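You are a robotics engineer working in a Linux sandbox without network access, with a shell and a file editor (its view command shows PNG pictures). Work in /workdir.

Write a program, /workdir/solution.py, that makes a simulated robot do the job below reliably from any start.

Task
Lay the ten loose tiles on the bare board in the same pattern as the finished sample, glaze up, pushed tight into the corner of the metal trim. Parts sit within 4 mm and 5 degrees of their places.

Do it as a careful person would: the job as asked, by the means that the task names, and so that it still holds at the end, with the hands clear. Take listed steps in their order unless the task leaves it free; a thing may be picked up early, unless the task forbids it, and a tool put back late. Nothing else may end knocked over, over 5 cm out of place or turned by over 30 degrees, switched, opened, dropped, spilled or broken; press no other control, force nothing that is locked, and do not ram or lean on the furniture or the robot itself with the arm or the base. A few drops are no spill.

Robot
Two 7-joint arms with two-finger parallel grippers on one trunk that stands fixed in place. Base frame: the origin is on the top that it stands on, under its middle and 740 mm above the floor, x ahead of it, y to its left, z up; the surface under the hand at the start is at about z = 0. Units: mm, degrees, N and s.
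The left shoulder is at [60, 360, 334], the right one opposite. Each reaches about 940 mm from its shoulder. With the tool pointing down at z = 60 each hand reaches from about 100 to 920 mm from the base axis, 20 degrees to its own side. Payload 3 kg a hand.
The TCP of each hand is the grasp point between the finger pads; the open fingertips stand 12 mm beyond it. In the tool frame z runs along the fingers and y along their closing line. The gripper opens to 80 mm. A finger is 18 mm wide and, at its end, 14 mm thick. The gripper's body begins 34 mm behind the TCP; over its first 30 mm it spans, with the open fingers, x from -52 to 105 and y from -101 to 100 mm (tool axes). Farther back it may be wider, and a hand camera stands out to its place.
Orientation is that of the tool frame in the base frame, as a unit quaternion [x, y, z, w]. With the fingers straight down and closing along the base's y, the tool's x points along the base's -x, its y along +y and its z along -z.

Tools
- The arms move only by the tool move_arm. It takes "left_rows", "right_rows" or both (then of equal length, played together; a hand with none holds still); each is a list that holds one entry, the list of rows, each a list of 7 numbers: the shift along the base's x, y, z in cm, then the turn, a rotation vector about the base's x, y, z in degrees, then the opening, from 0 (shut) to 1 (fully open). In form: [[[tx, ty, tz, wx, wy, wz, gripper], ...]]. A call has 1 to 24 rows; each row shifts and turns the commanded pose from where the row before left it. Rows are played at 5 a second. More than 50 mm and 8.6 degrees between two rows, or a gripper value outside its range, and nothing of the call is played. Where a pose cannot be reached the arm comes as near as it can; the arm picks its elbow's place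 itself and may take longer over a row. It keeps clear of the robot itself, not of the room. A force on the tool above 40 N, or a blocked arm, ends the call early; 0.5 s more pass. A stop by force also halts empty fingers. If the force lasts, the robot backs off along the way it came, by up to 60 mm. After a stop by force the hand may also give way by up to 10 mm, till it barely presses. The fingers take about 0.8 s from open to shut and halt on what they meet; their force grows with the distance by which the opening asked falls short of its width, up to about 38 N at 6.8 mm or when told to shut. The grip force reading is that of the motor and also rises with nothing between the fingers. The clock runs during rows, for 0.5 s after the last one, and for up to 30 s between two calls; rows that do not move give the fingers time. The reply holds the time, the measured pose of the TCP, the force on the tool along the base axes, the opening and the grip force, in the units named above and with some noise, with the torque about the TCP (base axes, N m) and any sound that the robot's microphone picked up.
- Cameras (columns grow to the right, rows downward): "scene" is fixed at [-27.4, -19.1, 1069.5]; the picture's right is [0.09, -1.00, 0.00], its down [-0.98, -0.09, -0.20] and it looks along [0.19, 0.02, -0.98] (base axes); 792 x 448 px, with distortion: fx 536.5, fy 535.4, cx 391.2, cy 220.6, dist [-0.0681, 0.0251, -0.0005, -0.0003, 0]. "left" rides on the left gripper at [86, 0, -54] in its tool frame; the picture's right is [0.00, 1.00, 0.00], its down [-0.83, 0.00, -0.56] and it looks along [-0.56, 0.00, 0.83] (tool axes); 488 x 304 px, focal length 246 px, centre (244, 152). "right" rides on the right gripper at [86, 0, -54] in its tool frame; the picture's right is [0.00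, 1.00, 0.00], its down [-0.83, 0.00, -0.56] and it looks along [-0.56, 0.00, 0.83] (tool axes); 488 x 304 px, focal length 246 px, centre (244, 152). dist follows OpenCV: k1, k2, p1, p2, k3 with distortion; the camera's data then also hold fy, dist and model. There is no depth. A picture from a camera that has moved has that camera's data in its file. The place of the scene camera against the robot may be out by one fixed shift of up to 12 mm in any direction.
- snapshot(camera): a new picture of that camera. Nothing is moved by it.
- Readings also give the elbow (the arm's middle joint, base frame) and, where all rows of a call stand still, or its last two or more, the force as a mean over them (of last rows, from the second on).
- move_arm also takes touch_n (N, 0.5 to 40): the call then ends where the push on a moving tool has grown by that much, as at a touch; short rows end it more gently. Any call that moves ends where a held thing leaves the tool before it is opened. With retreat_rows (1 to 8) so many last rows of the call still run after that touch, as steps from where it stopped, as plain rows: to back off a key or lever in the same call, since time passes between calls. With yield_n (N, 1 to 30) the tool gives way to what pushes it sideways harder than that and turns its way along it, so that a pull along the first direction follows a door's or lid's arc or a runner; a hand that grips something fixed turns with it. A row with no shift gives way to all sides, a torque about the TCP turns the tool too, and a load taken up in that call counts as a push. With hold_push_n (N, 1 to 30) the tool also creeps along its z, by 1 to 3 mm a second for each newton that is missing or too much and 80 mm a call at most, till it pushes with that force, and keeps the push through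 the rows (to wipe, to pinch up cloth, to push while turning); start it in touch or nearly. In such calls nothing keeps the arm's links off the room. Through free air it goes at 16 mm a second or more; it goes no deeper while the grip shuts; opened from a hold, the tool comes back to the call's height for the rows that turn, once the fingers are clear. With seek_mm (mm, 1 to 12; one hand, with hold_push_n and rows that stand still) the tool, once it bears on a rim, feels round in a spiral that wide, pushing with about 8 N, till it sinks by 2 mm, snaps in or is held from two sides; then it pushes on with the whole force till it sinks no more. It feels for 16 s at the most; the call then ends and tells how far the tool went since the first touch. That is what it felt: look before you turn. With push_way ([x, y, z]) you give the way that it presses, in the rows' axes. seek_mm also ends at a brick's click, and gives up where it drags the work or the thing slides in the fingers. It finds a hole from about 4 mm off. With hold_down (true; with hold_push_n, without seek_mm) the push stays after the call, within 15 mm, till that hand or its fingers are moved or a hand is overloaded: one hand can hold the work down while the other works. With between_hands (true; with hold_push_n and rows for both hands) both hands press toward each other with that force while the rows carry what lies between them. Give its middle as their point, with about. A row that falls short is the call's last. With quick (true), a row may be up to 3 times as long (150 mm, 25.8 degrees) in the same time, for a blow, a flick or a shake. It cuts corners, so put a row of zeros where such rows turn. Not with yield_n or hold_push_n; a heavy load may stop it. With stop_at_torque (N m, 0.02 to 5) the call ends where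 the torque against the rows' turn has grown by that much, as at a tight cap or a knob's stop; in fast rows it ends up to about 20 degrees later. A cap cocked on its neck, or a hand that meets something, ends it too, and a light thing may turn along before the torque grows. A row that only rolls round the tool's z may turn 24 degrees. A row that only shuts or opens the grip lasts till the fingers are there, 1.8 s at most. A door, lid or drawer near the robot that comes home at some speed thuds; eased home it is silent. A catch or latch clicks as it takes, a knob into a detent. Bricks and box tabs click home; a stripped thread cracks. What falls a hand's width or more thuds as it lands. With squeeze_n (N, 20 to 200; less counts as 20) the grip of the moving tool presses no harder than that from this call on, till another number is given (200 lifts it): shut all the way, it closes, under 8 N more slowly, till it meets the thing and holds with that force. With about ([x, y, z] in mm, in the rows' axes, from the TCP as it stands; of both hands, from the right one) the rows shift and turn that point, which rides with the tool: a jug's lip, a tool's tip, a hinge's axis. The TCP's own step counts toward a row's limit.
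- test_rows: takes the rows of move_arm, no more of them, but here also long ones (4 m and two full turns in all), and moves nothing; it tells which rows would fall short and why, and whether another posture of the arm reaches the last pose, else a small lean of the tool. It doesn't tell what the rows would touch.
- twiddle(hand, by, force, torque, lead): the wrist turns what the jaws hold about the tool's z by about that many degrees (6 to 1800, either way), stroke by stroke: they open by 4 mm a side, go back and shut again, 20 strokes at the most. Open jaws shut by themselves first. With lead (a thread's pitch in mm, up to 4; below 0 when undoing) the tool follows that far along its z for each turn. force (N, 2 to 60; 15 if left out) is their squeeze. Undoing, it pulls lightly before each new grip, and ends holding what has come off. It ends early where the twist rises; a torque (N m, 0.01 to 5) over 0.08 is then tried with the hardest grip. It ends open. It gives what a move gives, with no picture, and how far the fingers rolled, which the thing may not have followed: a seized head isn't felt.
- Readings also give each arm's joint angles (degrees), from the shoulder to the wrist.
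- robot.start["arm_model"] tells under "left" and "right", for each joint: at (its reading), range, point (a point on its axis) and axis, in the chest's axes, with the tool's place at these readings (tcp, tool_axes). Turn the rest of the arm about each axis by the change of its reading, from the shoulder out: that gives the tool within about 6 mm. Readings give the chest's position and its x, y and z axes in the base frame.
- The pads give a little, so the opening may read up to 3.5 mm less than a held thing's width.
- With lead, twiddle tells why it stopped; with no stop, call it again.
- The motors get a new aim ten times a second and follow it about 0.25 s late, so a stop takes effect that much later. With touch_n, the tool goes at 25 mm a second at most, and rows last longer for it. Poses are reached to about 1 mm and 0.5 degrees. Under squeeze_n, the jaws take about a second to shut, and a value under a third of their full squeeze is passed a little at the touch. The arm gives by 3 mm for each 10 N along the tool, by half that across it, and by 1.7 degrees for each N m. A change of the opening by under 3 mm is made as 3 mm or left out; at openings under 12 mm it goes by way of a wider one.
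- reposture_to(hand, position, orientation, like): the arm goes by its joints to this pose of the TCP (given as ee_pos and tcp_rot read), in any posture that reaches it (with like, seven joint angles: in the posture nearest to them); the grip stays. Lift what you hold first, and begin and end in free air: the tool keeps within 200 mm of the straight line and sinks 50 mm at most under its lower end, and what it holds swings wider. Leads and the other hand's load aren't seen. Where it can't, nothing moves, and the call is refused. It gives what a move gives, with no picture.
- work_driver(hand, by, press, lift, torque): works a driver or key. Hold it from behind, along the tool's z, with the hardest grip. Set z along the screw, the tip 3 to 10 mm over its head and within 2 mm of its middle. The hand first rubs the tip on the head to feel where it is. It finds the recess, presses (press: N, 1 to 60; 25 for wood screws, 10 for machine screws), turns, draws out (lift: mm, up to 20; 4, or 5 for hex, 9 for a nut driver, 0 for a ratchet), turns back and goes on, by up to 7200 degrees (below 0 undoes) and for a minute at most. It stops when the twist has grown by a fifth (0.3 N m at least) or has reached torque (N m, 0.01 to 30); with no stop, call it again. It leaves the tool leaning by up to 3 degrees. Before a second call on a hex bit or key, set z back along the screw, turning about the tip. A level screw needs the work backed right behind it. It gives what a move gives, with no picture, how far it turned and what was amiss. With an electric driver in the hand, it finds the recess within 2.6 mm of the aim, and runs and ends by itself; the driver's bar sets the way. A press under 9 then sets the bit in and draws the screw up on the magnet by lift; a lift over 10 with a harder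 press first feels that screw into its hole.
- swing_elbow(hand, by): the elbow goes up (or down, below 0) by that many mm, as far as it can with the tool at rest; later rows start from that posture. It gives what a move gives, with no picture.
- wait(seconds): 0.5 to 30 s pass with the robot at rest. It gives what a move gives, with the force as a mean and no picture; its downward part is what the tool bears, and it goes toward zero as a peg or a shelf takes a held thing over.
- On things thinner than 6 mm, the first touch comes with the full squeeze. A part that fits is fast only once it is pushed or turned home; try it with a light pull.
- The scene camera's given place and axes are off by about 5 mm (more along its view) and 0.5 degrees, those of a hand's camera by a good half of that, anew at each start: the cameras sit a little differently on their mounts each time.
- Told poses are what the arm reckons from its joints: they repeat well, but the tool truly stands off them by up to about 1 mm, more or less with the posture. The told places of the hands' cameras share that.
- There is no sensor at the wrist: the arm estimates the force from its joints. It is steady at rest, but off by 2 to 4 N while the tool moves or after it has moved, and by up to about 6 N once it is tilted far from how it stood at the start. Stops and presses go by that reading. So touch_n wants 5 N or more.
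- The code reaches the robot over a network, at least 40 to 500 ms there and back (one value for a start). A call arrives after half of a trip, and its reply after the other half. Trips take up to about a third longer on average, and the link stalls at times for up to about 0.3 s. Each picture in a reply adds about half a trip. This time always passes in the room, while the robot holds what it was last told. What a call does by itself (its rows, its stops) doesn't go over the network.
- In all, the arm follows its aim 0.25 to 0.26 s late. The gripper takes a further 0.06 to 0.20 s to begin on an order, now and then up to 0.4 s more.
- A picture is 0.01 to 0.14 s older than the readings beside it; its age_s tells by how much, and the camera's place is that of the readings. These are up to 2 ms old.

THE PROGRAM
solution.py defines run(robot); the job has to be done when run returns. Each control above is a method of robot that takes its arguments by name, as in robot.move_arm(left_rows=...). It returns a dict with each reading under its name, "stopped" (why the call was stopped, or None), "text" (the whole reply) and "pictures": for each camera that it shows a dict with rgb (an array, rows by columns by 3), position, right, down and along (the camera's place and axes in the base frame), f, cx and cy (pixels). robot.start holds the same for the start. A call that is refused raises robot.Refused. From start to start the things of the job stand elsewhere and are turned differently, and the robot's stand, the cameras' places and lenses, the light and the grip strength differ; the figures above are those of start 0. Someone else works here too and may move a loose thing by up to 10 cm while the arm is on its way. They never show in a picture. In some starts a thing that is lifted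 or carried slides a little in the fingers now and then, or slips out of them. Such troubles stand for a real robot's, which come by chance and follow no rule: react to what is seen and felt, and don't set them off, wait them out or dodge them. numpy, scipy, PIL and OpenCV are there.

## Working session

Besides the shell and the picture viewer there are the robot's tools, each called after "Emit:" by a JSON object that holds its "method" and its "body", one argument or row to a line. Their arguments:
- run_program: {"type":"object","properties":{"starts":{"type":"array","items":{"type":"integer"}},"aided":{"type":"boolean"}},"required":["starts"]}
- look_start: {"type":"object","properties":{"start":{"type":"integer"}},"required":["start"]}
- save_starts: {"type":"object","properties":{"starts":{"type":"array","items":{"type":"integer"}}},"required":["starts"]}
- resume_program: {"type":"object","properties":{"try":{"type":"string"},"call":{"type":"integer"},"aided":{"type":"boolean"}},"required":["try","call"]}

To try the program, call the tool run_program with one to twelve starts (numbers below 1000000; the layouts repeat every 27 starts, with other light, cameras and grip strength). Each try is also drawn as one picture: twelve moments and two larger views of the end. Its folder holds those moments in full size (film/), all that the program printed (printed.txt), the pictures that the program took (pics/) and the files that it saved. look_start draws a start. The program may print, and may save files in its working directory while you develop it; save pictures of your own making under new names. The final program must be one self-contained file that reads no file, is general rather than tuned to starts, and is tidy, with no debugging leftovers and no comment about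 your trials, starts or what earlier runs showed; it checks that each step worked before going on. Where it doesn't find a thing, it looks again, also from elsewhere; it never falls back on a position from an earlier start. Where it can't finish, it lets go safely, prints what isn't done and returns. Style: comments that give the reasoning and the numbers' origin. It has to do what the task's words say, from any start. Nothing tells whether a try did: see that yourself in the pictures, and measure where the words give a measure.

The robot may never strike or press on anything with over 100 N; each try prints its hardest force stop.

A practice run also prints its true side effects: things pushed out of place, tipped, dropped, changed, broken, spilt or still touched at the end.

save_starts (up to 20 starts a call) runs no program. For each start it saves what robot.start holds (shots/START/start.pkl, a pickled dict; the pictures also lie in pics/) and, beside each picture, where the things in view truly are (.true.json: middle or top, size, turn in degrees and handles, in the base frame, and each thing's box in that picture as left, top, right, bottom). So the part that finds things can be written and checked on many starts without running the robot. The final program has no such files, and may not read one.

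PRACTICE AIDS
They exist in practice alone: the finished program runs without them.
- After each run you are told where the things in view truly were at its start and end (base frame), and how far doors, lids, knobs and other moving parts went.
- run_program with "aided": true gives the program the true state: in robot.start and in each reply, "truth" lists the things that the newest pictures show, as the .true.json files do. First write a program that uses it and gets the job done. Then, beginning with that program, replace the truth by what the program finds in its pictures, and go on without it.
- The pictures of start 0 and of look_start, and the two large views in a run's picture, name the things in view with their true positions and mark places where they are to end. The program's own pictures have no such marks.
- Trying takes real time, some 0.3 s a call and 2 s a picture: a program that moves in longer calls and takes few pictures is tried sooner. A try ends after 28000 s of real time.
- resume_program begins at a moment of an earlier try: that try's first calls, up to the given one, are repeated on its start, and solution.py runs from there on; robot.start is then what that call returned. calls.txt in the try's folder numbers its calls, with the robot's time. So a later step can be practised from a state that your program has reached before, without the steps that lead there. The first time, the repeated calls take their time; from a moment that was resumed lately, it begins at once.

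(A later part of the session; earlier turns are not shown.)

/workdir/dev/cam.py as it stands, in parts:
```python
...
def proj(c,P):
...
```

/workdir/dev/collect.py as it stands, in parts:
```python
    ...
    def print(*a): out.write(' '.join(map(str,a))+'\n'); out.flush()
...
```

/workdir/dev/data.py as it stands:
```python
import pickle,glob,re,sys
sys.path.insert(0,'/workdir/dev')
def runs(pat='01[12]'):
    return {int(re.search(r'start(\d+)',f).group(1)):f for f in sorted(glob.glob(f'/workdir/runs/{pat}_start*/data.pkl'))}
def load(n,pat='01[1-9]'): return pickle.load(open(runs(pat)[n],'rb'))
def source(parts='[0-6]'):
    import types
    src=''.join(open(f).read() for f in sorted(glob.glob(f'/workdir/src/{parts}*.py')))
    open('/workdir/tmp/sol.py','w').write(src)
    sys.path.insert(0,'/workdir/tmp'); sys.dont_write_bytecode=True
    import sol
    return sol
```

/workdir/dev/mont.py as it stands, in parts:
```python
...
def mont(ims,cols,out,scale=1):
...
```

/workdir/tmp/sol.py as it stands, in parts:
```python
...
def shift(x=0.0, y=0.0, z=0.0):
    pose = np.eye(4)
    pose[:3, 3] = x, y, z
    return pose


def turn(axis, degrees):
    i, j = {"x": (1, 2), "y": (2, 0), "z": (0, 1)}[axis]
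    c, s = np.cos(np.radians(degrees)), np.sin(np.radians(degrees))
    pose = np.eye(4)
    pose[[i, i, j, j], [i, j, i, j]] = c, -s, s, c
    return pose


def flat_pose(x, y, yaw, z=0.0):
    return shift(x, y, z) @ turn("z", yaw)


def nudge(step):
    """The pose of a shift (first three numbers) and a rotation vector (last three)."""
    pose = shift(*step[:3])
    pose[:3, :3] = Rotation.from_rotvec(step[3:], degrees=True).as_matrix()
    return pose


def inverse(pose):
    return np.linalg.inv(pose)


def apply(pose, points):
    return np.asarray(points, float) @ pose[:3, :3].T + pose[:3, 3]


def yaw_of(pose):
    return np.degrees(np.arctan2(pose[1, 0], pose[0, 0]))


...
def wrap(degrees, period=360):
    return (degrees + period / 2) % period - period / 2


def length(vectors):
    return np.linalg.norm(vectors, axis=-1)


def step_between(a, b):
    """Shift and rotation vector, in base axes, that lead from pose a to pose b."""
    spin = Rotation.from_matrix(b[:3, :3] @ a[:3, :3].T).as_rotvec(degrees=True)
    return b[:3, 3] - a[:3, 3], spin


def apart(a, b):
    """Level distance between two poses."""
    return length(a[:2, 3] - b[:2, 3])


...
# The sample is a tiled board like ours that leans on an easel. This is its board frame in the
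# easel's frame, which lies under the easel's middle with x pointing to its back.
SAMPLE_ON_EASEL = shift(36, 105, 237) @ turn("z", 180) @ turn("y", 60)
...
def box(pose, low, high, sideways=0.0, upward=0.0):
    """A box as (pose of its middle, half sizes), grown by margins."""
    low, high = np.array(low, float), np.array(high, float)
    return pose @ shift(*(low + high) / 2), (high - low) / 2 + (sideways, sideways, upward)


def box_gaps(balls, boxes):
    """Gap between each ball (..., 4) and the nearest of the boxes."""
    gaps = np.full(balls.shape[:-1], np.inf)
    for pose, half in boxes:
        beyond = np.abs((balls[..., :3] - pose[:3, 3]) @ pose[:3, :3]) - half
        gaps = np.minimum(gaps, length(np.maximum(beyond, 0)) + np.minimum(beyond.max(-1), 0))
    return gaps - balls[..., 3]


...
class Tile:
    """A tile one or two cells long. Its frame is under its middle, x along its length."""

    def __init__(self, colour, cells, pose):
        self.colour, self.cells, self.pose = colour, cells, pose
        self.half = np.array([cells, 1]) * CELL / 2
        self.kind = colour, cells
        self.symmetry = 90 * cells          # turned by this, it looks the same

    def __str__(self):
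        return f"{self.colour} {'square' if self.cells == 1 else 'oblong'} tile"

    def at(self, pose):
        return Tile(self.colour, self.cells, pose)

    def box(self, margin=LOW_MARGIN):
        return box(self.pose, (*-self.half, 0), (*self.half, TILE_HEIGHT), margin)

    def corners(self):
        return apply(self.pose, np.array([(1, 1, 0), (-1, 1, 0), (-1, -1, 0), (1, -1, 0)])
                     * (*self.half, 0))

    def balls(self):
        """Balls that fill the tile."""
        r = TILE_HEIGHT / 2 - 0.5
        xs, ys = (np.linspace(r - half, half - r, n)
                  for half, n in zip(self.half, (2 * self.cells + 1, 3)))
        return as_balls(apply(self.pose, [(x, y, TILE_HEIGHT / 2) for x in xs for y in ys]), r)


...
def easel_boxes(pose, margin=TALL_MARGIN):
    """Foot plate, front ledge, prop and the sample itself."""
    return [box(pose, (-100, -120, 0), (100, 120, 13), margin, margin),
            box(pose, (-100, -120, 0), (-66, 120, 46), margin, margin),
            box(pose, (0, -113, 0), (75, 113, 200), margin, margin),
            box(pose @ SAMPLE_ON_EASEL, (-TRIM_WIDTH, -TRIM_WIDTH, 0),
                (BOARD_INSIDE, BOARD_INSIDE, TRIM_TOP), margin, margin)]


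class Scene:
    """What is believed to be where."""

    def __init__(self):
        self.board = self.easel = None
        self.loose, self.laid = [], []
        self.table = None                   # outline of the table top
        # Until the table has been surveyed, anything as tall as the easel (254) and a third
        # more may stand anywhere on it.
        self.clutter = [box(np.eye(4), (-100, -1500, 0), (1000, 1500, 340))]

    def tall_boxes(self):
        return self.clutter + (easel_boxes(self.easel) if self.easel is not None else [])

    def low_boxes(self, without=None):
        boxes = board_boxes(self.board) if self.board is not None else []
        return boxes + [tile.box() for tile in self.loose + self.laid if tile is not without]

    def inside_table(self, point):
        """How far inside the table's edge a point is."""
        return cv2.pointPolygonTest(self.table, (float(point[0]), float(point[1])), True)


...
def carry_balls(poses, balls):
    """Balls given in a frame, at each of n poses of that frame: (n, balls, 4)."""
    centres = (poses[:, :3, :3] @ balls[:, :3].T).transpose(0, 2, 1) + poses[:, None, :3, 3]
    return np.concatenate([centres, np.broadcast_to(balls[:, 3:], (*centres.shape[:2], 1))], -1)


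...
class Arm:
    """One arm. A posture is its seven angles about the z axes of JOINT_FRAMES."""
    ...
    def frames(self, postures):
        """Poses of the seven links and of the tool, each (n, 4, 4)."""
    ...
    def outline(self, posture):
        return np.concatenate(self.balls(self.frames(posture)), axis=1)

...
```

View /workdir/tmp/a.png

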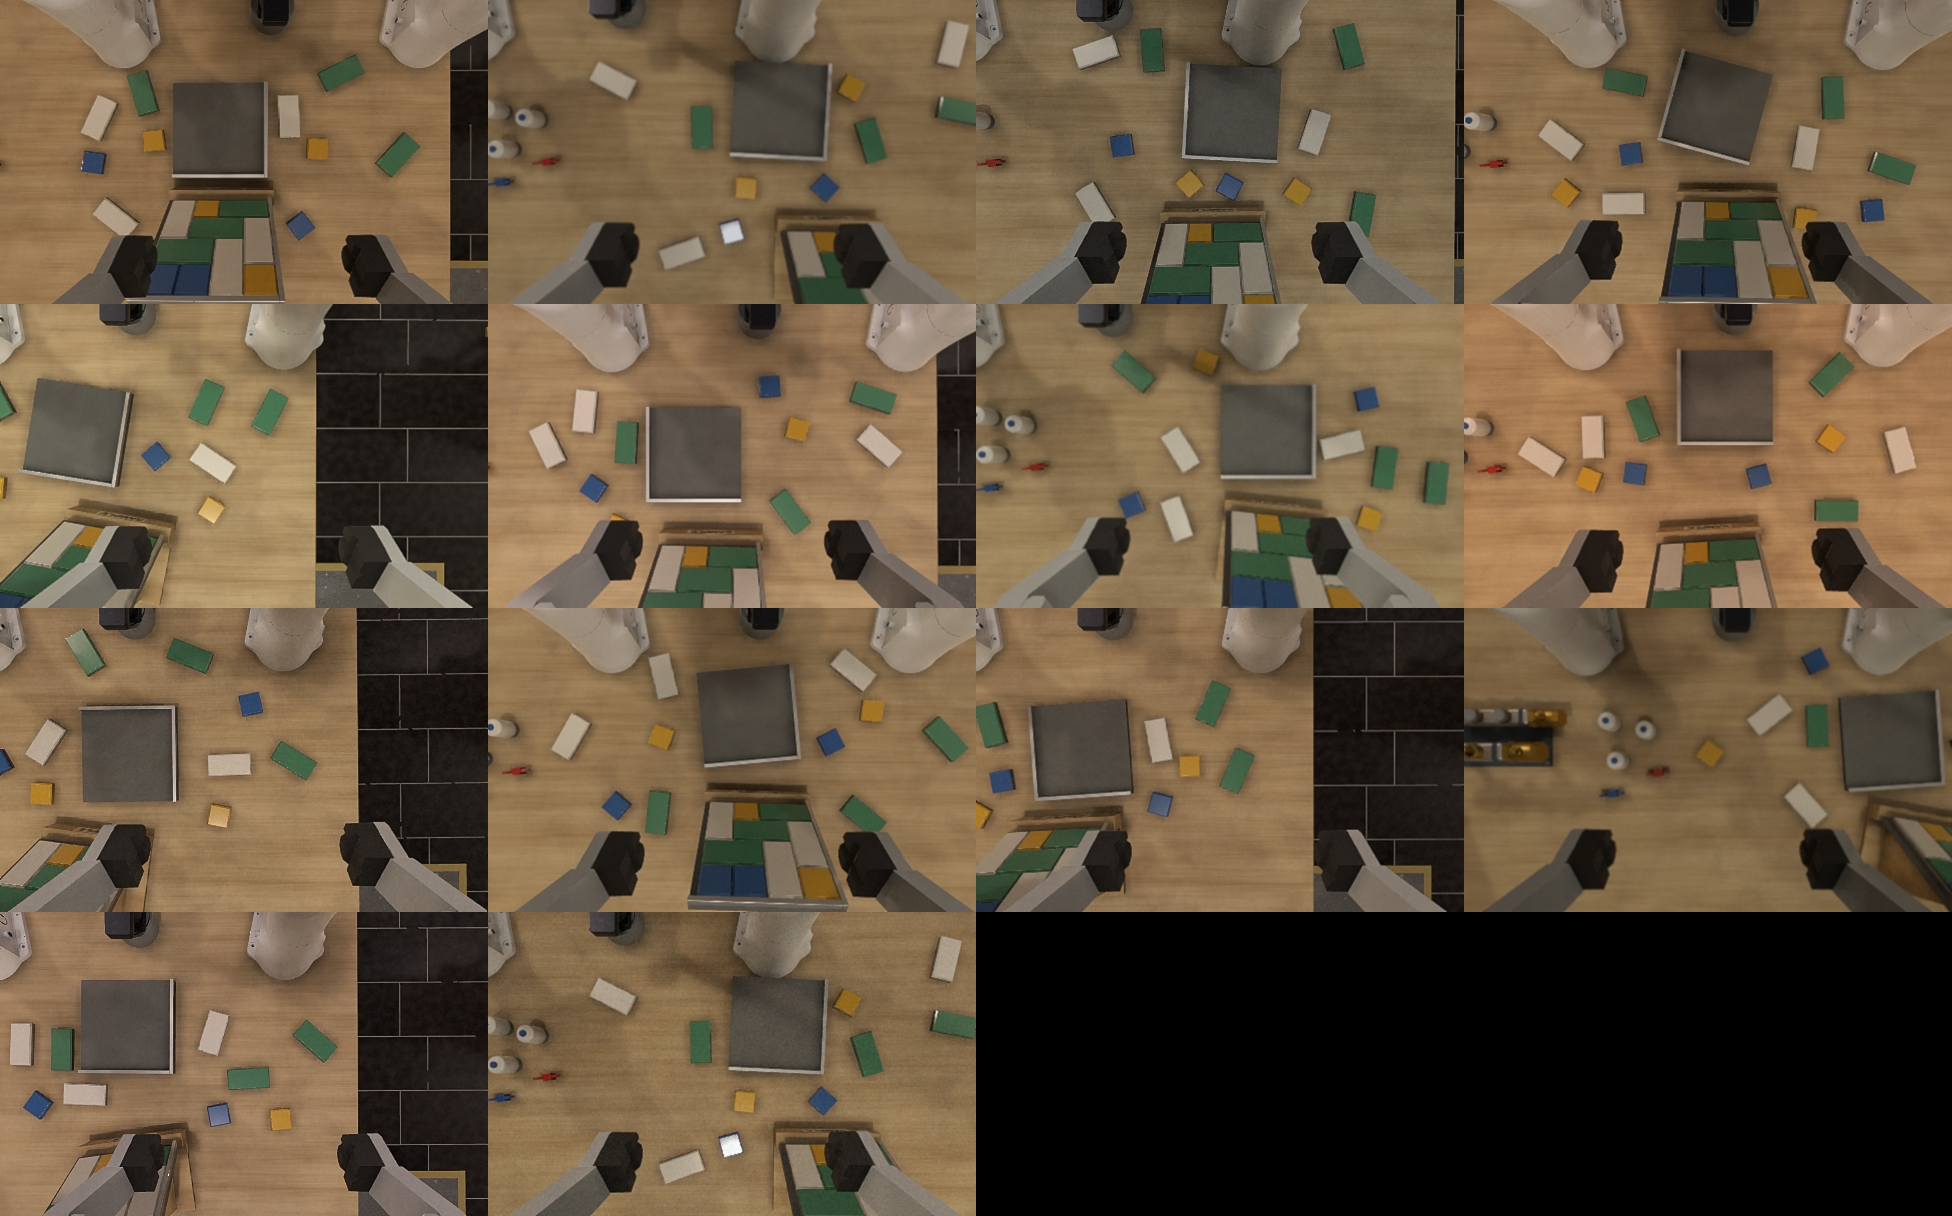

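```bash
cd /workdir && cat > tmp/t1.py <<'E'
import sys; sys.path.insert(0,'dev')
from data import *; from mont import mont; from cam import *
S=source('[0-5]')
import numpy as np, cv2
np.set_printoptions(precision=2,suppress=True,linewidth=150)
pts={}
for n in runs():
    d=load(n)
    for l in d['log'][:8:4]:
        p=l['pic']; C=np.eye(4); C[:3,:3]=np.array([p['right'],p['down'],p['along']]).T; C[:3,3]=p['position']
        T=np.linalg.inv(l['pose'])@C
        if n in(0,13,109,110,111,112): print(n,l['hand'],p['f'],T[:3,3],T[:3,2],p['rgb'].shape)
    for l in d['log']:
        if l['tag'] not in('survey','board','hover'): continue
        p=l['pic']; L=np.log(cv2.GaussianBlur(p['rgb'].astype(np.float32),(0,0),1)+4)
        F=np.dstack([L[...,0]-L[...,1],L[...,2]-L[...,1],L[...,1]])
        m=(F[...,1]<-0.2)&(F[...,0]>-0.02)&(F[...,1]>-0.75)&(F[...,2]>3.8)
        if m.mean()<0.15: continue
        w=np.median(F[m],0); pts.setdefault('wood',[]).append(w)
        pts.setdefault('wood spread',[]).append(F[m].std(0))
        for t in l['truth']:
            if 'tile'==t['name'][-4:] or 'board' in t['name']:
                u=proj(p,np.array([[*t['centre'][:2],12]]))[0].round().astype(int)
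                if 0<=u[0]<488 and 0<=u[1]<215: pts.setdefault(t['name'].split()[0],[]).append(F[u[1],u[0]]-w)
for k,v in pts.items(): print(k,len(v),'\n',np.percentile(v,[1,5,25,50,75,95,99],axis=0).T)
E
python3 tmp/t1.py
```

```text
0 left 245.5 [ 85.69   0.27 -55.25] [-0.56 -0.    0.83] (304, 488, 3)
0 right 245.5 [ 87.55  -0.13 -53.82] [-0.56 -0.    0.83] (304, 488, 3)
13 left 245.5 [ 86.04  -0.2  -54.58] [-0.56 -0.    0.83] (304, 488, 3)
13 right 245.5 [ 87.63   0.65 -54.19] [-0.56 -0.    0.83] (304, 488, 3)
109 left 245.5 [ 86.46  -0.79 -54.67] [-0.56 -0.    0.83] (304, 488, 3)
109 right 245.5 [ 86.82   1.29 -54.66] [-0.56 -0.    0.83] (304, 488, 3)
110 left 245.5 [ 86.49  -1.22 -54.83] [-0.56  0.    0.83] (304, 488, 3)
110 right 245.5 [ 86.72   1.13 -54.8 ] [-0.56  0.    0.83] (304, 488, 3)
111 left 245.5 [ 86.86  -0.51 -54.47] [-0.56 -0.    0.83] (304, 488, 3)
111 right 245.5 [ 85.77   0.99 -54.86] [-0.56 -0.    0.83] (304, 488, 3)
112 left 245.5 [ 85.92   0.43 -55.22] [-0.56  0.    0.83] (304, 488, 3)
112 right 245.5 [ 87.38  -0.79 -54.35] [-0.56  0.    0.83] (304, 488, 3)
wood 317 
 [[ 0.11  0.16  0.2   0.22  0.24  0.27  0.3 ]
 [-0.4  -0.39 -0.37 -0.35 -0.33 -0.27 -0.27]
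 [ 4.37  4.5   4.64  4.72  4.81  4.94  5.02]]
wood spread 317 
 [[0.01 0.02 0.02 0.02 0.03 0.04 0.04]
 [0.02 0.02 0.03 0.04 0.05 0.06 0.07]
 [0.14 0.15 0.17 0.2  0.23 0.29 0.33]]
green 323 
 [[-0.68 -0.66 -0.63 -0.6  -0.53 -0.37 -0.22]
 [-0.05 -0.02 -0.01  0.    0.03  0.1   0.18]
 [-0.56 -0.36 -0.21 -0.15 -0.11  0.09  0.35]]
white 299 
 [[-0.14 -0.14 -0.13 -0.13 -0.12 -0.11 -0.1 ]
 [ 0.18  0.19  0.21  0.21  0.22  0.23  0.24]
 [-0.06  0.14  0.32  0.36  0.39  0.48  0.64]]
yellow 211 
 [[ 0.    0.04  0.09  0.1   0.11  0.13  0.14]
 [-0.87 -0.83 -0.77 -0.7  -0.57 -0.2  -0.04]
 [-0.36 -0.19  0.02  0.07  0.11  0.25  0.42]]
bare 188 
 [[-0.15 -0.15 -0.15 -0.14 -0.13 -0.12 -0.12]
 [ 0.2   0.21  0.22  0.22  0.23  0.23  0.24]
 [-0.59 -0.51 -0.44 -0.39 -0.33 -0.25 -0.2 ]]
blue 206 
 [[-0.64 -0.62 -0.58 -0.54 -0.47 -0.28 -0.19]
 [ 0.34  0.49  0.65  0.69  0.7   0.72  0.73]
 [-0.8  -0.66 -0.48 -0.44 -0.37 -0.09  0.56]]
```

```bash
cd /workdir && cat > tmp/t2.py <<'E'
import sys; sys.path.insert(0,'dev')
from data import *; from mont import mont; from cam import *
S=source('[0-5]')
import numpy as np, cv2
ims=[]
for n,k in ((0,1),(0,5),(13,1),(113,1),(114,5),(115,1)):
    d=load(n); l=d['log'][k]; p=l['pic']
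    im=cv2.resize(np.ascontiguousarray(p['rgb'][:,:,::-1]),None,fx=2,fy=2,interpolation=cv2.INTER_CUBIC)
    for s in (1,-1):
        P=S.apply(l['pose'],[(x,s*y,z) for x in(-9,9) for y in (40,54) for z in (12,)])
        for u in proj(p,P): cv2.circle(im,tuple(((u+.5)*2).astype(int)),2,(0,0,255),-1)
    im=im[380:].copy(); cv2.putText(im,f"{n} {l['hand']} {l['width']}",(400,200),0,.7,(0,255,255),2)
    ims.append(im)
mont(ims,2,'tmp/a.png')
E
python3 tmp/t2.py
```

```text
(no output)
```

View /workdir/tmp/a.png

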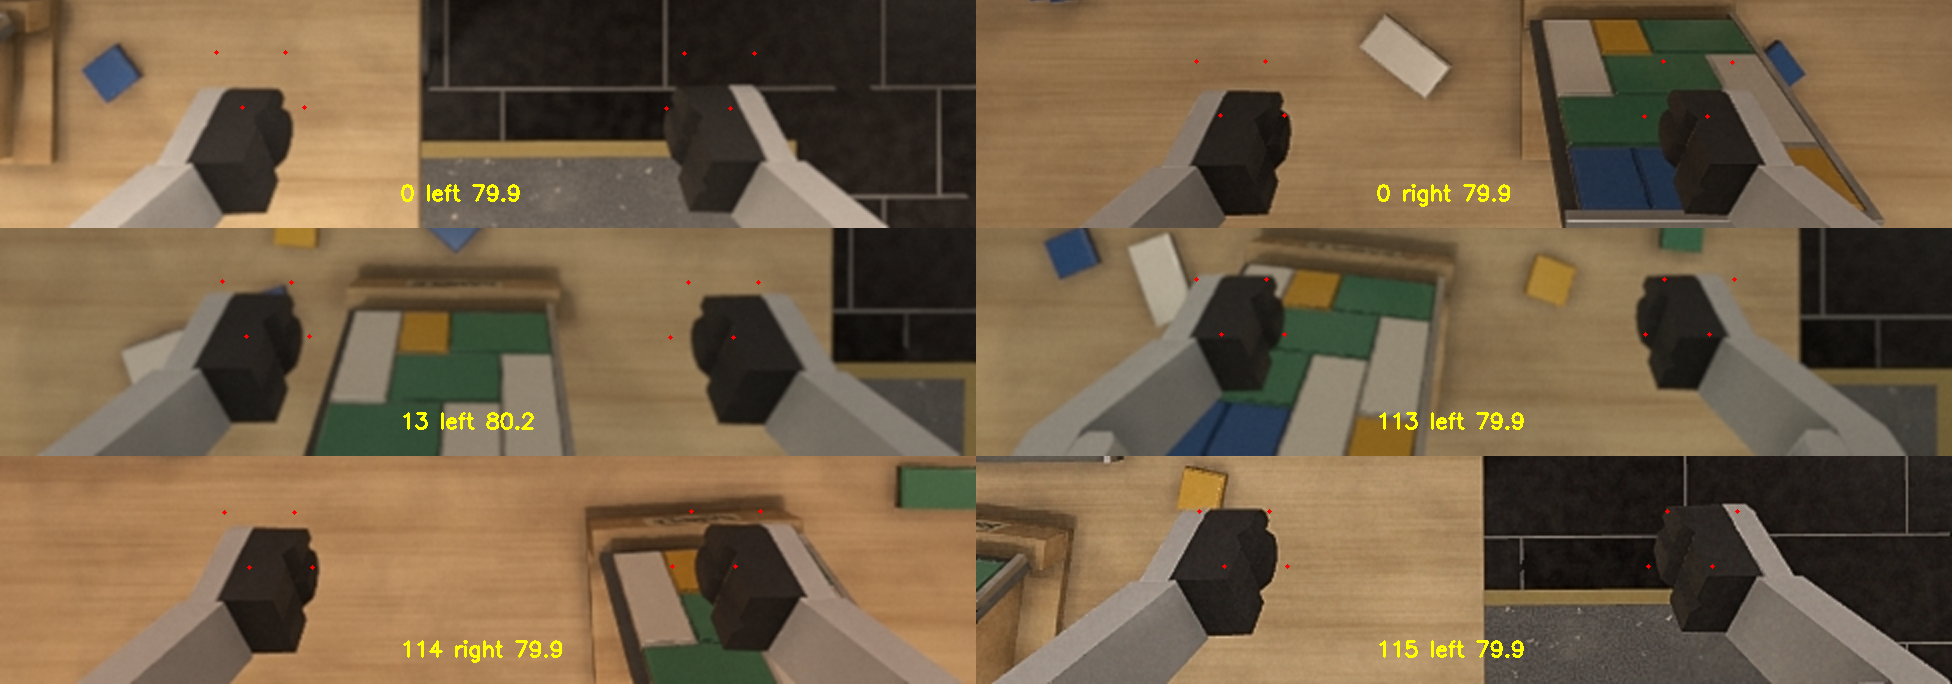

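```bash
cd /workdir && cat > tmp/t2.py <<'E'
import sys; sys.path.insert(0,'dev')
from data import *; from mont import mont; from cam import *
import numpy as np, cv2
d=load(0); L=d['log']
def crop(k,x,y,w=122,h=90): return np.clip(L[k]['pic']['rgb'][y:y+h,x:x+w,::-1]*1.4,0,255).astype(np.uint8)
mont([crop(13,366,60),crop(22,30,0),crop(13,190,125),crop(15,320,95),crop(8,120,40),crop(8,280,40),crop(10,100,170),crop(14,180,75)],4,'tmp/a.png',4)
E
python3 tmp/t2.py
```

```text
(no output)
```

View /workdir/tmp/a.png

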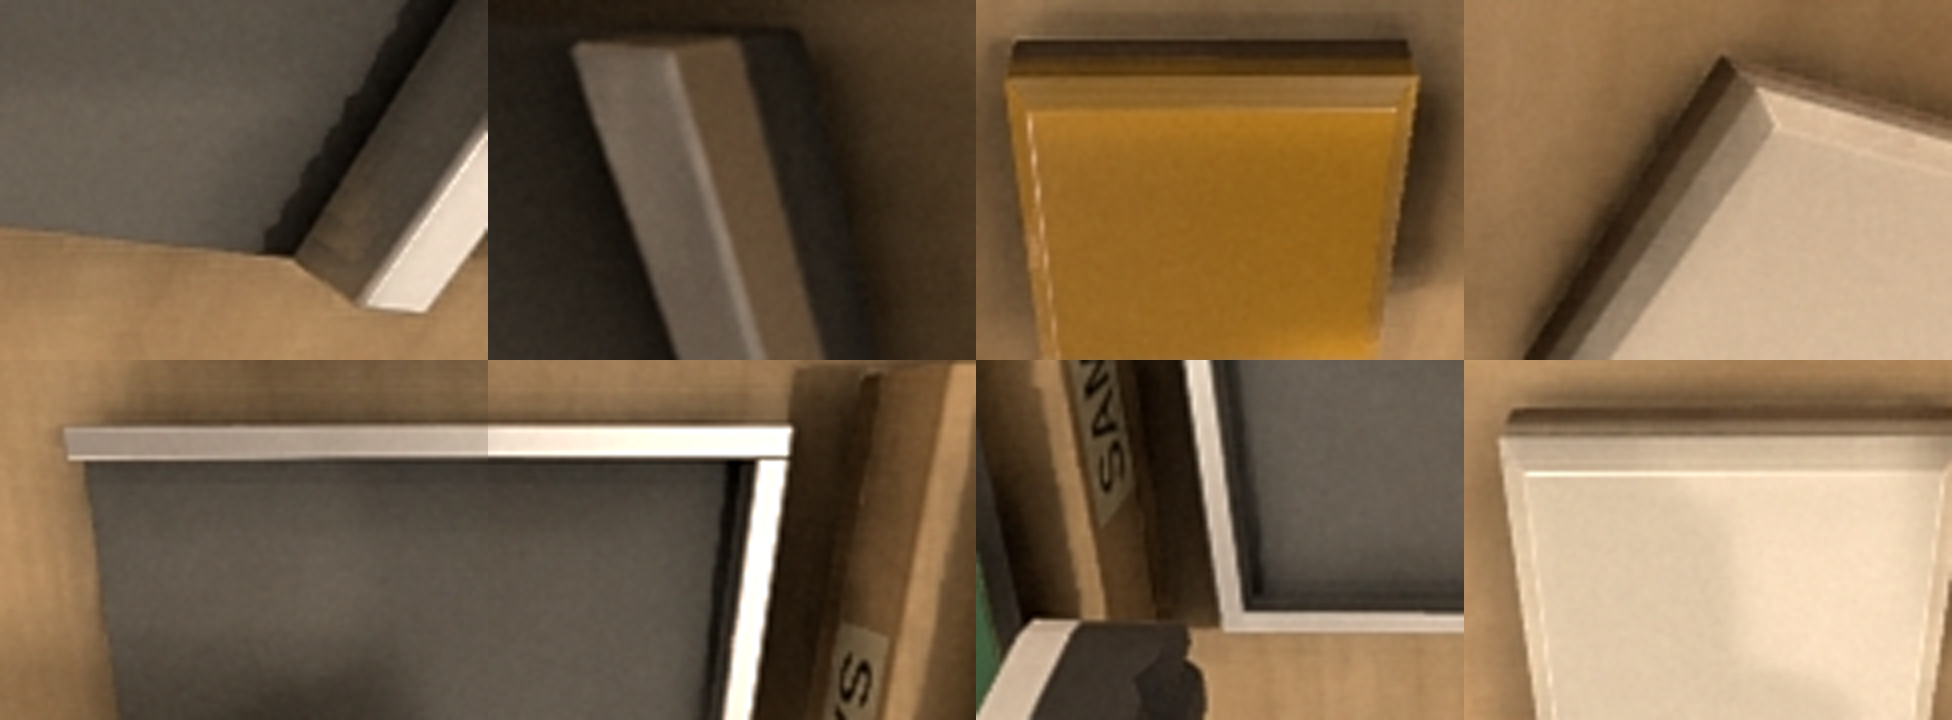

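```bash
cd /workdir && cat > src/10_things.py <<'E'


# ---------------------------------------------------------------------------------------------
# The things of the job. Their sizes are measured on the parts; their places are always seen.
# ---------------------------------------------------------------------------------------------

CELLS, PITCH, JOINT = 4, 52.0, 0.6   # the pattern has 4 x 4 cells; a tile is a joint short of them
TILE_HEIGHT, TILE_RIM = 12.0, 10.0   # the rim is where the glaze's bevel meets the side
BOARD_TOP, TRIM_TOP, TRIM_WIDTH = 12.5, 24.0, 8.0
BOARD_INSIDE = 218.0                 # from the trim's inner face to the open edge opposite
BOARD_MIDDLE = shift(*[(BOARD_INSIDE - TRIM_WIDTH) / 2] * 2)
# The sample is a tiled board like ours that leans on an easel. This is the middle of its glazed
# face in the easel's frame, which lies under the easel's middle with x pointing to its back.
FACE_ON_EASEL = shift(-37, 0, 159) @ turn("z", 180) @ turn("y", 60)

LOW_MARGIN = 2.5                     # kept beside tiles and trim: the errors of seeing and moving
TALL_MARGIN = 7.0                    # kept round the easel and other people's things


def box(pose, low, high, sideways=0.0, upward=0.0):
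    """A box as (pose of its middle, half sizes), grown by margins."""
    low, high = np.array(low, float), np.array(high, float)
    return pose @ shift(*(low + high) / 2), (high - low) / 2 + (sideways, sideways, upward)


def box_gaps(balls, boxes):
    """Gap between each ball (..., 4) and the nearest of the boxes."""
    gaps = np.full(balls.shape[:-1], np.inf)
    for pose, half in boxes:
        beyond = np.abs((balls[..., :3] - pose[:3, 3]) @ pose[:3, :3]) - half
        gaps = np.minimum(gaps, length(np.maximum(beyond, 0)) + np.minimum(beyond.max(-1), 0))
    return gaps - balls[..., 3]


def as_balls(points, radius=0.0):
    return np.concatenate([points, np.full((*np.shape(points)[:-1], 1), radius)], -1)


def pieces(path, z, size):
    """A level path cut into pieces of about a given size: (pieces, two ends, xyz)."""
    cut = []
    for a, b in zip(path, path[1:]):
        points = np.linspace((*a, z), (*b, z), int(length(np.subtract(a, b)) / size) + 2)
        cut += zip(points, points[1:])
    return np.array(cut)


class Tile:
    """A tile one or two cells long. Its frame is under its middle, x along its length."""

    def __init__(self, colour, cells, pose):
        self.colour, self.cells, self.pose = colour, cells, pose
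        self.half = (np.array([cells, 1]) * PITCH - JOINT) / 2
        self.kind = colour, cells
        self.symmetry = 90 * cells          # turned by this, it looks the same
        self.outline = self.half * [(1, 1), (-1, 1), (-1, -1), (1, -1), (1, 1)]

    def __str__(self):
        return f"{self.colour} {'square' if self.cells == 1 else 'oblong'} tile"

    def at(self, pose):
        return Tile(self.colour, self.cells, pose)

    def boxes(self, margin=LOW_MARGIN):
        return [box(self.pose, (*-self.half, 0), (*self.half, TILE_HEIGHT), margin)]

    def solids(self):
        return [box(self.pose, (*-self.half, 0), (*self.half, TILE_RIM))]

    def edges(self):
        return np.vstack([pieces(self.outline, z, 14) for z in (TILE_RIM, 0)])

    def corners(self):
        return apply(self.pose, np.c_[self.outline[:4], np.zeros(4)])

    def balls(self):
        """Balls that fill the tile."""
        r = TILE_HEIGHT / 2 - 0.5
        xs, ys = (np.linspace(r - half, half - r, n)
                  for half, n in zip(self.half, (2 * self.cells + 1, 3)))
        return as_balls(apply(self.pose, [(x, y, TILE_HEIGHT / 2) for x in xs for y in ys]), r)


class Board:
    """Its frame is under the inner corner of its trim, x and y along the two strips."""

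    def __init__(self, pose):
        self.pose = pose

    def boxes(self, margin=LOW_MARGIN):
        low = -TRIM_WIDTH, -TRIM_WIDTH, 0
        return [box(self.pose, low, high, margin) for high in (
            (BOARD_INSIDE, BOARD_INSIDE, BOARD_TOP), (0, BOARD_INSIDE, TRIM_TOP),
            (BOARD_INSIDE, 0, TRIM_TOP))]

    def solids(self):
        return self.boxes(0)

    def edges(self):
        a, b = -TRIM_WIDTH, BOARD_INSIDE
        return np.vstack([pieces([(b, 0), (b, b), (0, b)], BOARD_TOP, 20),
                          pieces([(a, b), (a, a), (b, a), (b, 0), (0, 0), (0, b), (a, b)], TRIM_TOP, 20),
                          pieces([(a, a), (b, a), (b, b), (a, b), (a, a)], 0, 20)])


class Easel:
    def __init__(self, pose):
        self.pose = pose

    def boxes(self, margin=TALL_MARGIN):
        """Foot plate, front ledge, prop and the sample itself."""
        return [box(self.pose, (-100, -120, 0), (100, 120, 13), margin, margin),
                box(self.pose, (-100, -120, 0), (-66, 120, 46), margin, margin),
                box(self.pose, (0, -113, 0), (75, 113, 200), margin, margin),
                box(self.pose @ FACE_ON_EASEL, (-114, -114, -TRIM_TOP), (114, 114, 0), margin, margin)]

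    def solids(self):
        return self.boxes(0)


class Scene:
    """What is believed to be where."""

    def __init__(self):
        self.board = self.easel = None
        self.loose, self.laid = [], []
        self.table = None                   # outline of the table top
        # Until the table has been surveyed, anything as tall as the easel (254) and a third
        # more may stand anywhere on it.
        self.clutter = [box(np.eye(4), (-100, -1500, 0), (1000, 1500, 340))]

    def low_things(self):
        return self.loose + self.laid + ([self.board] if self.board else [])

    def tall_boxes(self):
        return self.clutter + (self.easel.boxes() if self.easel else [])

    def low_boxes(self, without=None):
        return [each for thing in self.low_things() if thing is not without for each in thing.boxes()]

    def solids(self):
        """What can hide something from a camera."""
        things = self.low_things() + ([self.easel] if self.easel else [])
        return [each for thing in things for each in thing.solids()]

    def inside_table(self, point):
        """How far inside the table's edge a point is."""
        return cv2.pointPolygonTest(self.table, (float(point[0]), float(point[1])), True)
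E
cat > src/40_see.py <<'E'


# ---------------------------------------------------------------------------------------------
# Pictures
# ---------------------------------------------------------------------------------------------

# A colour is (log red/green, log blue/green, log green), less that of the table's wood in the same
# camera. That takes out the camera's cast, and shadows change the last number alone.
GLAZES = {"yellow": (0.10, -0.70, 0.05), "blue": (-0.54, 0.69, -0.45),
          "green": (-0.60, 0.00, -0.15), "white": (-0.13, 0.21, 0.35)}
SHADES = {**GLAZES, "board": (-0.14, 0.22, -0.40), "wood": (0, 0, 0)}


def log_colours(rgb):
    red, green, blue = np.moveaxis(np.log(rgb + 4), -1, 0)      # 4: the grain in the dark
    return np.stack([red - green, blue - green, green], -1)


def hidden_by_balls(eye, points, balls):
    """Whether the line of sight from the eye to each point passes through one of the balls."""
    rays, centres = points - eye, balls[:, :3] - eye
    far = length(rays)[..., None]
    along = rays @ centres.T / far
    nearest = np.clip(along, 0, far)
    return ((centres ** 2).sum(-1) - 2 * nearest * along + nearest ** 2 < balls[:, 3] ** 2).any(-1)


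def hidden_by_boxes(eye, points, boxes):
    """The same for boxes, which are shrunk by a hair so that they don't hide their own edges."""
    hidden = np.zeros(points.shape[:-1], bool)
    for pose, half in boxes:
        start, rays = (eye - pose[:3, 3]) @ pose[:3, :3], (points - eye) @ pose[:3, :3] + 1e-9
        a, b = (half - 0.05 - start) / rays, (0.05 - half - start) / rays
        hidden |= np.maximum(np.minimum(a, b).max(-1), 0) < np.minimum(np.maximum(a, b).min(-1), 1)
    return hidden


class View:
    """A hand camera's picture, with what of the robot was in the way."""

    def __init__(self, picture, arm, robot_balls):
        self.arm, self.tool = arm, arm.pose
        self.told = shift(*picture["position"])
        axes = np.transpose([picture["right"], picture["down"], picture["along"]])
        self.told[:3, :3] = Rotation.from_matrix(axes).as_matrix()
        self.focal, self.centre = picture["f"], np.array([picture["cx"], picture["cy"]]) - 0.5
        self.rgb = np.asarray(picture["rgb"], np.float32)
        self.colours = log_colours(cv2.GaussianBlur(self.rgb, (0, 0), 0.7))
        finger = np.array([(0, 7, 6, 14), (0, 8, -5, 14), (0, 14, -15, 15), (0, 19, -28, 17)])
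        finger = finger + (0, arm.width / 2, 0, 0)
        fingers = carry_balls(self.tool[None], np.vstack([finger, finger * (1, -1, 1, 1)]))[0]
        self.in_the_way = np.vstack([fingers, robot_balls])

    @property
    def pose(self):
        return self.told @ self.arm.camera_error

    def project(self, points):
        local = apply(inverse(self.pose), points)
        return self.centre + self.focal * local[..., :2] / np.maximum(local[..., 2:], 1e-3)

    def sees(self, points, solids=()):
        pixels, eye = self.project(points), self.pose[:3, 3]
        seen = ((pixels > 3) & (pixels < np.array(self.rgb.shape[1::-1]) - 4)).all(-1)
        seen[seen] = ~(hidden_by_balls(eye, points[seen], self.in_the_way)
                       | hidden_by_boxes(eye, points[seen], solids))
        return seen

    def pick(self, image, pixels):
        """Values of an image at a two-dimensional array of pixels."""
        pixels = np.clip(pixels, -10, 10000).astype(np.float32)
        return cv2.remap(image, pixels, None, cv2.INTER_LINEAR, borderMode=cv2.BORDER_REPLICATE)


# ---------------------------------------------------------------------------------------------
# Measuring a thing by its edges
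# ---------------------------------------------------------------------------------------------

FLAT, FREE = [0, 1, 5], [0, 1, 2, 3, 4, 5]      # which numbers of a nudge may change


class Scan:
    """How sharply the picture changes across each piece of a thing's edges, at each offset.

    reach is (mm, degrees): how far the thing may be from where it is believed to be.
    """

    STEP = 0.5                                  # pixels

    def __init__(self, view, thing, solids, reach):
        self.reach = reach
        edges = thing.edges()
        ends = view.project(apply(thing.pose, edges))
        seen = (view.sees(apply(thing.pose, edges.mean(1)), solids + thing.solids())
                & (length(ends[:, 1] - ends[:, 0]) > 2))
        middles, ends = edges.mean(1)[seen], ends[seen]
        self.count = len(ends)
        self.middles, self.ends = middles, ends
        if not self.count:
            return
        along = ends[:, 1] - ends[:, 0]
        across = along[:, ::-1] * (-1, 1) / length(along)[:, None]

        # Pixels that each piece moves across itself for a nudge of the thing or of the camera.
        relative = inverse(view.pose) @ thing.pose
        local = apply(relative, middles)
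        depth = local[:, 2:]
        slope = np.c_[across, -(across * local[:, :2] / depth).sum(1)] * view.focal / depth
        own = slope @ relative[:3, :3]
        self.by_thing = np.c_[own, np.radians(np.cross(middles, own))]
        self.by_camera = -np.c_[slope, np.radians(np.cross(local, slope))]
        spin = np.radians(np.cross(middles - middles.mean(0), own))[:, 2]
        self.by_search = np.c_[own[:, :2] * reach[0], spin * reach[1]]

        self.span = int((np.abs(self.by_search).sum(1).max() + 6) / self.STEP)
        offsets = np.arange(-self.span, self.span + 1) * self.STEP
        lines = ends[:, None, 0] + across[:, None] * offsets[:, None]
        profiles = np.mean([view.pick(view.rgb, lines + along[:, None] * part)
                            for part in np.linspace(0.1, 0.9, 9)], 0)
        self.sharpness = length(ndimage.gaussian_filter1d(profiles, 1.4, 1, order=1))
        # A change of hue counts more than one of brightness, which may be a shadow's edge.
        change = ndimage.gaussian_filter1d(log_colours(profiles), 1.6, 1, order=1) / self.STEP
        contrast = length(change * (2, 2, 1))
        self.votes = contrast ** 2 / (contrast ** 2 + 0.08 ** 2)

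    def match(self):
        """Offset and weight of each piece, after a search for the flat shift that suits all."""
        counts = np.clip(np.abs(self.by_search).max(0), 1, (16, 16, 8)).astype(int) * 2 + 1
        tries = np.stack(np.meshgrid(*(np.linspace(-1, 1, n) for n in counts)), -1).reshape(-1, 3)
        columns = np.rint(self.by_search @ tries.T / self.STEP).astype(int) + self.span
        rows = np.arange(self.count)[:, None]
        best = (self.votes[rows, columns].mean(0) - 0.02 * length(tries)).argmax()
        near = np.arange(-5, 6)
        window = columns[:, best, None] + near
        before, here, after = (self.sharpness[rows, window + step] for step in (-1, 0, 1))
        peaks = (here > before) & (here >= after)
        choice = (here * peaks * np.exp(-(near / 4) ** 2)).argmax(1)[:, None]
        between = (after - before) / np.maximum(2 * (2 * here - before - after), 1e-6)
        offsets = (window + between * peaks - self.span)[rows, choice] * self.STEP
        return offsets[:, 0], (self.votes[rows, window] * peaks)[rows, choice][:, 0]


def fit(views, things, solids, reach=(8, 6), free=FLAT, arms=()):
    """Moves the things, and the cameras of the given arms, until the edges suit the pictures.

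    Returns for each thing the share of its visible edges that was found.
    """
    sizes = [len(free)] * len(things) + [6] * len(arms)
    starts = np.cumsum([0] + sizes)
    # What isn't seen stays as it is: things are held weakly, cameras by their stated tolerance.
    hold = np.concatenate([np.full(starts[len(things)], 0.02)] + [(0.2,) * 3 + (2,) * 3] * len(arms))
    for span in (reach, np.divide(reach, 3), (0.3, 0.3)):
        slopes, found, owners = [np.empty((0, starts[-1]))], [np.empty((2, 0))], []
        for view, (index, thing) in itertools.product(views, enumerate(things)):
            scan = Scan(view, thing, solids(), span)
            if scan.count >= 5:
                slope = np.zeros((scan.count, starts[-1]))
                slope[:, starts[index]:starts[index + 1]] = scan.by_thing[:, free]
                if view.arm in arms:
                    first = starts[len(things) + arms.index(view.arm)]
                    slope[:, first:first + 6] = scan.by_camera
                slopes.append(slope)
                found.append(scan.match())
                owners += [index] * scan.count
        slopes, (offsets, votes) = np.vstack(slopes), np.hstack(found)
        weights = votes
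        for tolerance in (4, 2, 1, 0.7, 0.7):   # pixels; strays count less and less
            step = np.linalg.solve(slopes.T * weights @ slopes + np.diag(hold ** 2),
                                   slopes.T * weights @ offsets)
            misses = offsets - slopes @ step
            weights = votes / (1 + (misses / tolerance) ** 2)
        steps = np.split(step, starts[1:-1])
        for thing, part in zip(things, steps):
            thing.pose = thing.pose @ nudge(np.eye(6)[:, free] @ part)
        for arm, part in zip(arms, steps[len(things):]):
            arm.camera_error = arm.camera_error @ nudge(part)
    hits = (votes > 0.2) & (np.abs(misses) < 1.5)
    return [hits[np.equal(owners, index)].sum() / max(owners.count(index), 1)
            for index in range(len(things))]
E
cat >> dev/data.py <<'E'
def setup(S,n,pat='01[1-9]'):
    """arms, views and a true scene"""
    import numpy as np
    d=load(n,pat); arms={h:S.Arm(h,d['start']) for h in S.HANDS}; views=[]
    fixed=np.vstack([S.POST_BALLS]+[S.PEDESTAL_BALLS+(*a.shoulder[:2],0,0) for a in arms.values()])
    for l in d['log']:
        a=arms[l['hand']]; a.pose=l['pose']; a.width=l['width']; o=arms['left' if l['hand']=='right' else 'right']
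        own=np.concatenate(a.balls(a.frames(l['Q'][a.name]))[:4],1)[0]
        v=S.View(l['pic'],a,np.vstack([fixed,own,o.outline(l['Q'][o.name])[0]])); v.tag=l['tag']; v.truth=l['truth']; views.append(v)
    sc=S.Scene(); sc.clutter=[]
    for t in d['things']:
        P=S.flat_pose(*t['centre'][:2],t['yaw'])
        if 'board' in t['name']: sc.board=S.Board(P@S.turn('z',-90)@S.inverse(S.BOARD_MIDDLE))
        elif 'sample' in t['name']: sc.easel=S.Easel(P@S.turn('z',90))
        elif 'tile' in t['name'] and len(sc.loose)<10: sc.loose.append(S.Tile(t['name'].split()[0],1+('oblong' in t['name']),P))
    return d,arms,views,sc
def draw(S,v,things,sc=None,scale=2,boxes=()):
    import cv2,numpy as np,itertools
    im=cv2.resize(np.ascontiguousarray(v.rgb[:,:,::-1]).astype(np.uint8),None,fx=scale,fy=scale,interpolation=cv2.INTER_CUBIC)
    def line(a,b,c): cv2.line(im,tuple(np.clip((a+.5)*scale*16-8,-1e6,1e6).astype(int)),tuple(np.clip((b+.5)*scale*16-8,-1e6,1e6).astype(int)),c,1,cv2.LINE_AA,4)
    for t in things:
        s=S.Scan(v,t,sc.solids() if sc else [],(1,1))
        for a,b in s.ends: line(a*.75+b*.25,a*.25+b*.75,(0,0,255))
    for pose,half in boxes:
        C=np.array(list(itertools.product((-1,1),repeat=3))); U=v.project(S.apply(pose,C*half))
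        for i,j in itertools.combinations(range(8),2):
            if abs(C[i]-C[j]).sum()==2: line(U[i],U[j],(255,255,0))
    return im
E
cat > tmp/t3.py <<'E'
import sys,time; sys.path.insert(0,'dev')
from data import *; from mont import mont
S=source('[0-5]')
import numpy as np, cv2, pickle
np.set_printoptions(precision=2,suppress=True,linewidth=150)
cal={}
for n in runs():
    d,arms,views,sc=setup(S,n)
    if sc.easel is None: continue
    t0=time.time(); true=[t.pose.copy() for t in sc.low_things()]
    q=S.fit([v for v in views if v.tag=='board'],[sc.board],sc.solids,(15,4),arms=list(arms.values()))
    e1=[np.r_[S.step_between(np.eye(4),a.camera_error)] for a in arms.values()]
    q=S.fit([v for v in views if v.tag in('board','survey')],sc.low_things(),sc.solids,(5,4),arms=list(arms.values()))
    e2=[np.r_[S.step_between(np.eye(4),a.camera_error)] for a in arms.values()]
    print(n,round(time.time()-t0,1),'L',e1[0],e2[0],'R',e1[1],e2[1],'minq %.2f'%min(q))
    cal[n]=([a.camera_error for a in arms.values()],[t.pose for t in sc.low_things()])
pickle.dump(cal,open('tmp/cal.pkl','wb'))
E
python3 tmp/t3.py
```

```text
0 0.9 L [ 3.99 -3.15  1.5   0.24 -0.19 -0.17] [ 1.05 -1.17  0.2   0.6   0.29  0.15] R [-2.25 -5.95 -1.18 -0.21 -0.14  0.05] [-2.19 -5.29 -0.7  -0.11 -0.15  0.22] minq 0.92
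13 0.7 L [0. 0. 0. 0. 0. 0.] [-1.74  0.42  4.35 -0.47  0.06 -0.17] R [ 2.35 -1.03 -3.26  0.34  0.32 -0.23] [ 2.45 -0.47 -3.57  0.43  0.31  0.02] minq 0.84
109 0.9 L [-0.24  0.8   1.34 -0.1   0.1  -0.85] [ 0.41  1.06  0.45 -0.07  0.08 -0.12] R [ 0.5   1.42 -5.91 -0.08  0.26 -0.44] [ 1.75  0.68 -5.12 -0.19  0.02  0.18] minq 0.90
110 0.9 L [ 0.63  0.42  1.29 -0.29 -0.21  0.2 ] [-0.82  0.83 -0.76 -0.2   0.04  0.08] R [-2.97  0.11 -4.73  0.38 -0.03 -0.06] [-1.22 -0.39 -4.11  0.32 -0.33 -0.19] minq 0.90
111 0.9 L [-0.6   0.91  0.22 -0.09  0.21  0.13] [-2.44  0.6   0.14 -0.12  0.54 -0.06] R [-1.34 -0.62  1.65  0.38  0.03  0.34] [-1.23  0.63  0.08  0.61  0.01  0.12] minq 0.92
112 0.9 L [ 4.22  6.07  1.51  0.16 -0.66 -0.68] [-0.36  4.4  -0.08 -0.02  0.09 -0.25] R [-1.26  3.6  -3.09  0.58  0.01  0.06] [-0.61  2.88 -2.94  0.46 -0.1   0.17] minq 0.68
113 0.9 L [ 0.84 12.95 -3.54  1.97  0.17 -0.63] [-0.62  5.57 -5.64  0.64  0.42 -0.1 ] R [-1.57 -0.69 -0.48 -0.21  0.5  -0.35] [ 1.31 -1.18 -0.52 -0.27  0.01  0.22] minq 0.87
114 0.9 L [-1.18 -1.88 -3.03  0.04  0.11  0.05] [-0.75 -0.91 -3.19  0.22  0.01  0.23] R [-4.19 -1.52  2.73 -0.47  0.01  0.26] [-3.33 -0.02  1.95 -0.22 -0.12  0.44] minq 0.92
115 0.9 L [ 0.04  4.2   1.27 -0.14 -0.03  0.24] [-1.    4.6   1.38 -0.07  0.12  0.38] R [ 0.59 -0.32  1.56 -0.08 -0.22 -0.18] [ 0.3   0.27  0.74  0.01 -0.18 -0.03] minq 0.90
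116 0.9 L [-1.35 -1.33 -3.04  0.17  0.17  0.14] [-2.12 -2.55 -2.34 -0.04  0.29  0.34] R [-3.78  1.96  6.11  0.05 -0.3  -0.15] [-3.08  2.41  4.71  0.13 -0.44 -0.03] minq 0.92
117 0.9 L [-3.74 -0.16 -1.58 -0.05  0.36  0.08] [-1.91 -0.2  -2.15 -0.05  0.06  0.08] R [ 0.03  2.35  1.61  0.41 -0.51 -0.08] [-0.74  2.94  1.4   0.47 -0.35  0.08] minq 0.91
118 0.9 L [ 1.97  0.08  3.3  -0.21 -0.03 -0.41] [ 1.65 -1.93  3.97 -0.58  0.07  0.14] R [ 1.49 -0.21 -0.5  -0.07 -0.3  -0.41] [ 0.76  1.71 -1.2   0.26 -0.21  0.05] minq 0.93
119 1.0 L [-2.17  0.08 -8.74  0.4  -0.23 -0.19] [-4.31 -1.02 -8.21  0.21  0.13  0.15] R [ 3.54 -1.88  0.01 -0.21 -0.07 -0.42] [ 3.86  0.49 -1.25  0.17 -0.12 -0.06] minq 0.87
```

```bash
cd /workdir && cat >> dev/data.py <<'E'
def calibrated(S,n):
    d,arms,views,sc=setup(S,n); E,P=pickle.load(open('/workdir/tmp/cal.pkl','rb'))[n]
    for a,e in zip(arms.values(),E): a.camera_error=e
    for t,p in zip(sc.low_things(),P): t.true=t.pose; t.pose=p
    return d,arms,views,sc
E
cat > tmp/t4.py <<'E'
import sys,time; sys.path.insert(0,'dev')
from data import *; from mont import mont
S=source('[0-5]')
import numpy as np, cv2, pickle
np.set_printoptions(precision=1,suppress=True,linewidth=150)
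ims=[]; allE=[]
for n in pickle.load(open('tmp/cal.pkl','rb')):
    d,arms,views,sc=calibrated(S,n)
    b=sc.board; s=f"{n} board {(S.inverse(b.true@S.BOARD_MIDDLE)@b.pose@S.BOARD_MIDDLE)[:2,3]}"
    for a in arms.values():
        E=[]
        for v in views:
            if v.tag!='hover' or v.arm is not a: continue
            t=min(sc.loose,key=lambda t:S.apart(t.pose,v.tool))
            q=S.fit([v],[t],sc.solids)[0]
            e=v.tool[:3,:3].T@(t.pose-t.true)[:3,3]
            if q>0.7: E.append([*e[:2],S.wrap(S.yaw_of(t.pose)-S.yaw_of(t.true))])
            else: s+=f' lowq {q:.2f}'
            last=v,t
        if E: s+=f" {a.name} mean {np.mean(E,0)} sd {np.std(E,0)}"; allE+=E
        if n in(0,113,115) and E:
            v,t=last; im=draw(S,v,sc.low_things(),sc)
            for sg in (1,-1):
                for u in v.project(S.apply(v.tool,[(x,sg*y,12) for x in(-9,9) for y in (40,54)])): cv2.circle(im,tuple(((u+.5)*2).astype(int)),2,(0,255,0),-1)
            ims.append(im[120:])
    print(s)
print(np.mean(allE,0),np.std(allE,0))
mont(ims,2,'tmp/a.png')
E
python3 tmp/t4.py
```

```text
0 board [0.3 0.3] left mean [-1.9 -0.5  0.1] sd [0.4 0.4 0.3] right mean [ 1.  -0.1  0.2] sd [1.4 0.9 0.2]
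13 board [-0.6  0.9]
109 board [0.2 0.6] left mean [-0.8  0.3  0.2] sd [0.8 0.9 0.3] right mean [-0.1 -1.3  0.1] sd [0. 0. 0.]
110 board [0.2 0.9] left mean [-0.7 -0.8  0.2] sd [0.9 0.9 0.3] right mean [ 1.5  0.5 -0.1] sd [1.4 0.5 0.3]
111 board [-0.8  0.2] left mean [ 1.3 -0.9  0.2] sd [1.  0.8 0.3] right mean [-1.1 -0.4  0. ] sd [0.3 0.4 0.3]
112 board [-0.3  0.9] left mean [-0.1 -0.  -0.5] sd [0.8 0.2 0.1] right mean [ 0.9 -0.2  0.1] sd [1.8 0.7 0.4]
113 board [ 0.7 -0.2] left mean [-1.8 -0.3  0.3] sd [1.1 1.  0.4]
114 board [0.1 0.1] left mean [-0.4  0.4 -0.1] sd [0.3 0.7 0.4] right mean [-0.9  0.9  0.1] sd [0.6 0.6 0.2]
115 board [-0.1 -0.1] left mean [-1.1 -0.4  0.2] sd [0.4 0.3 0.3] right mean [-0.4  0.7  0.1] sd [1.1 0.9 0.1]
116 board [-0.4  0.3] left mean [ 0.4 -0.3  0.1] sd [1.1 0.2 0.1] right mean [-0.2 -0.6 -0. ] sd [0.7 0.7 0.2]
117 board [-0.2 -0.1] left mean [-0.3  0.1 -0. ] sd [0.4 0.8 0.2] right mean [-0.7  0.3  0. ] sd [1.  0.9 0.3]
118 board [ 0.1 -0.6] left mean [ 0.7 -0.1 -0. ] sd [1.  0.8 0.2] right mean [ 0.9 -0.2  0.3] sd [0. 0. 0.]
119 board [-0.5  0.6] left mean [-0.4 -0.8  0.3] sd [0.9 0.4 0.2] lowq 0.10 lowq 0.70 right mean [-1.5  0.8  0.1] sd [0.9 1.  0.2]
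[-0.3 -0.1  0.1] [1.4 0.9 0.3]
```

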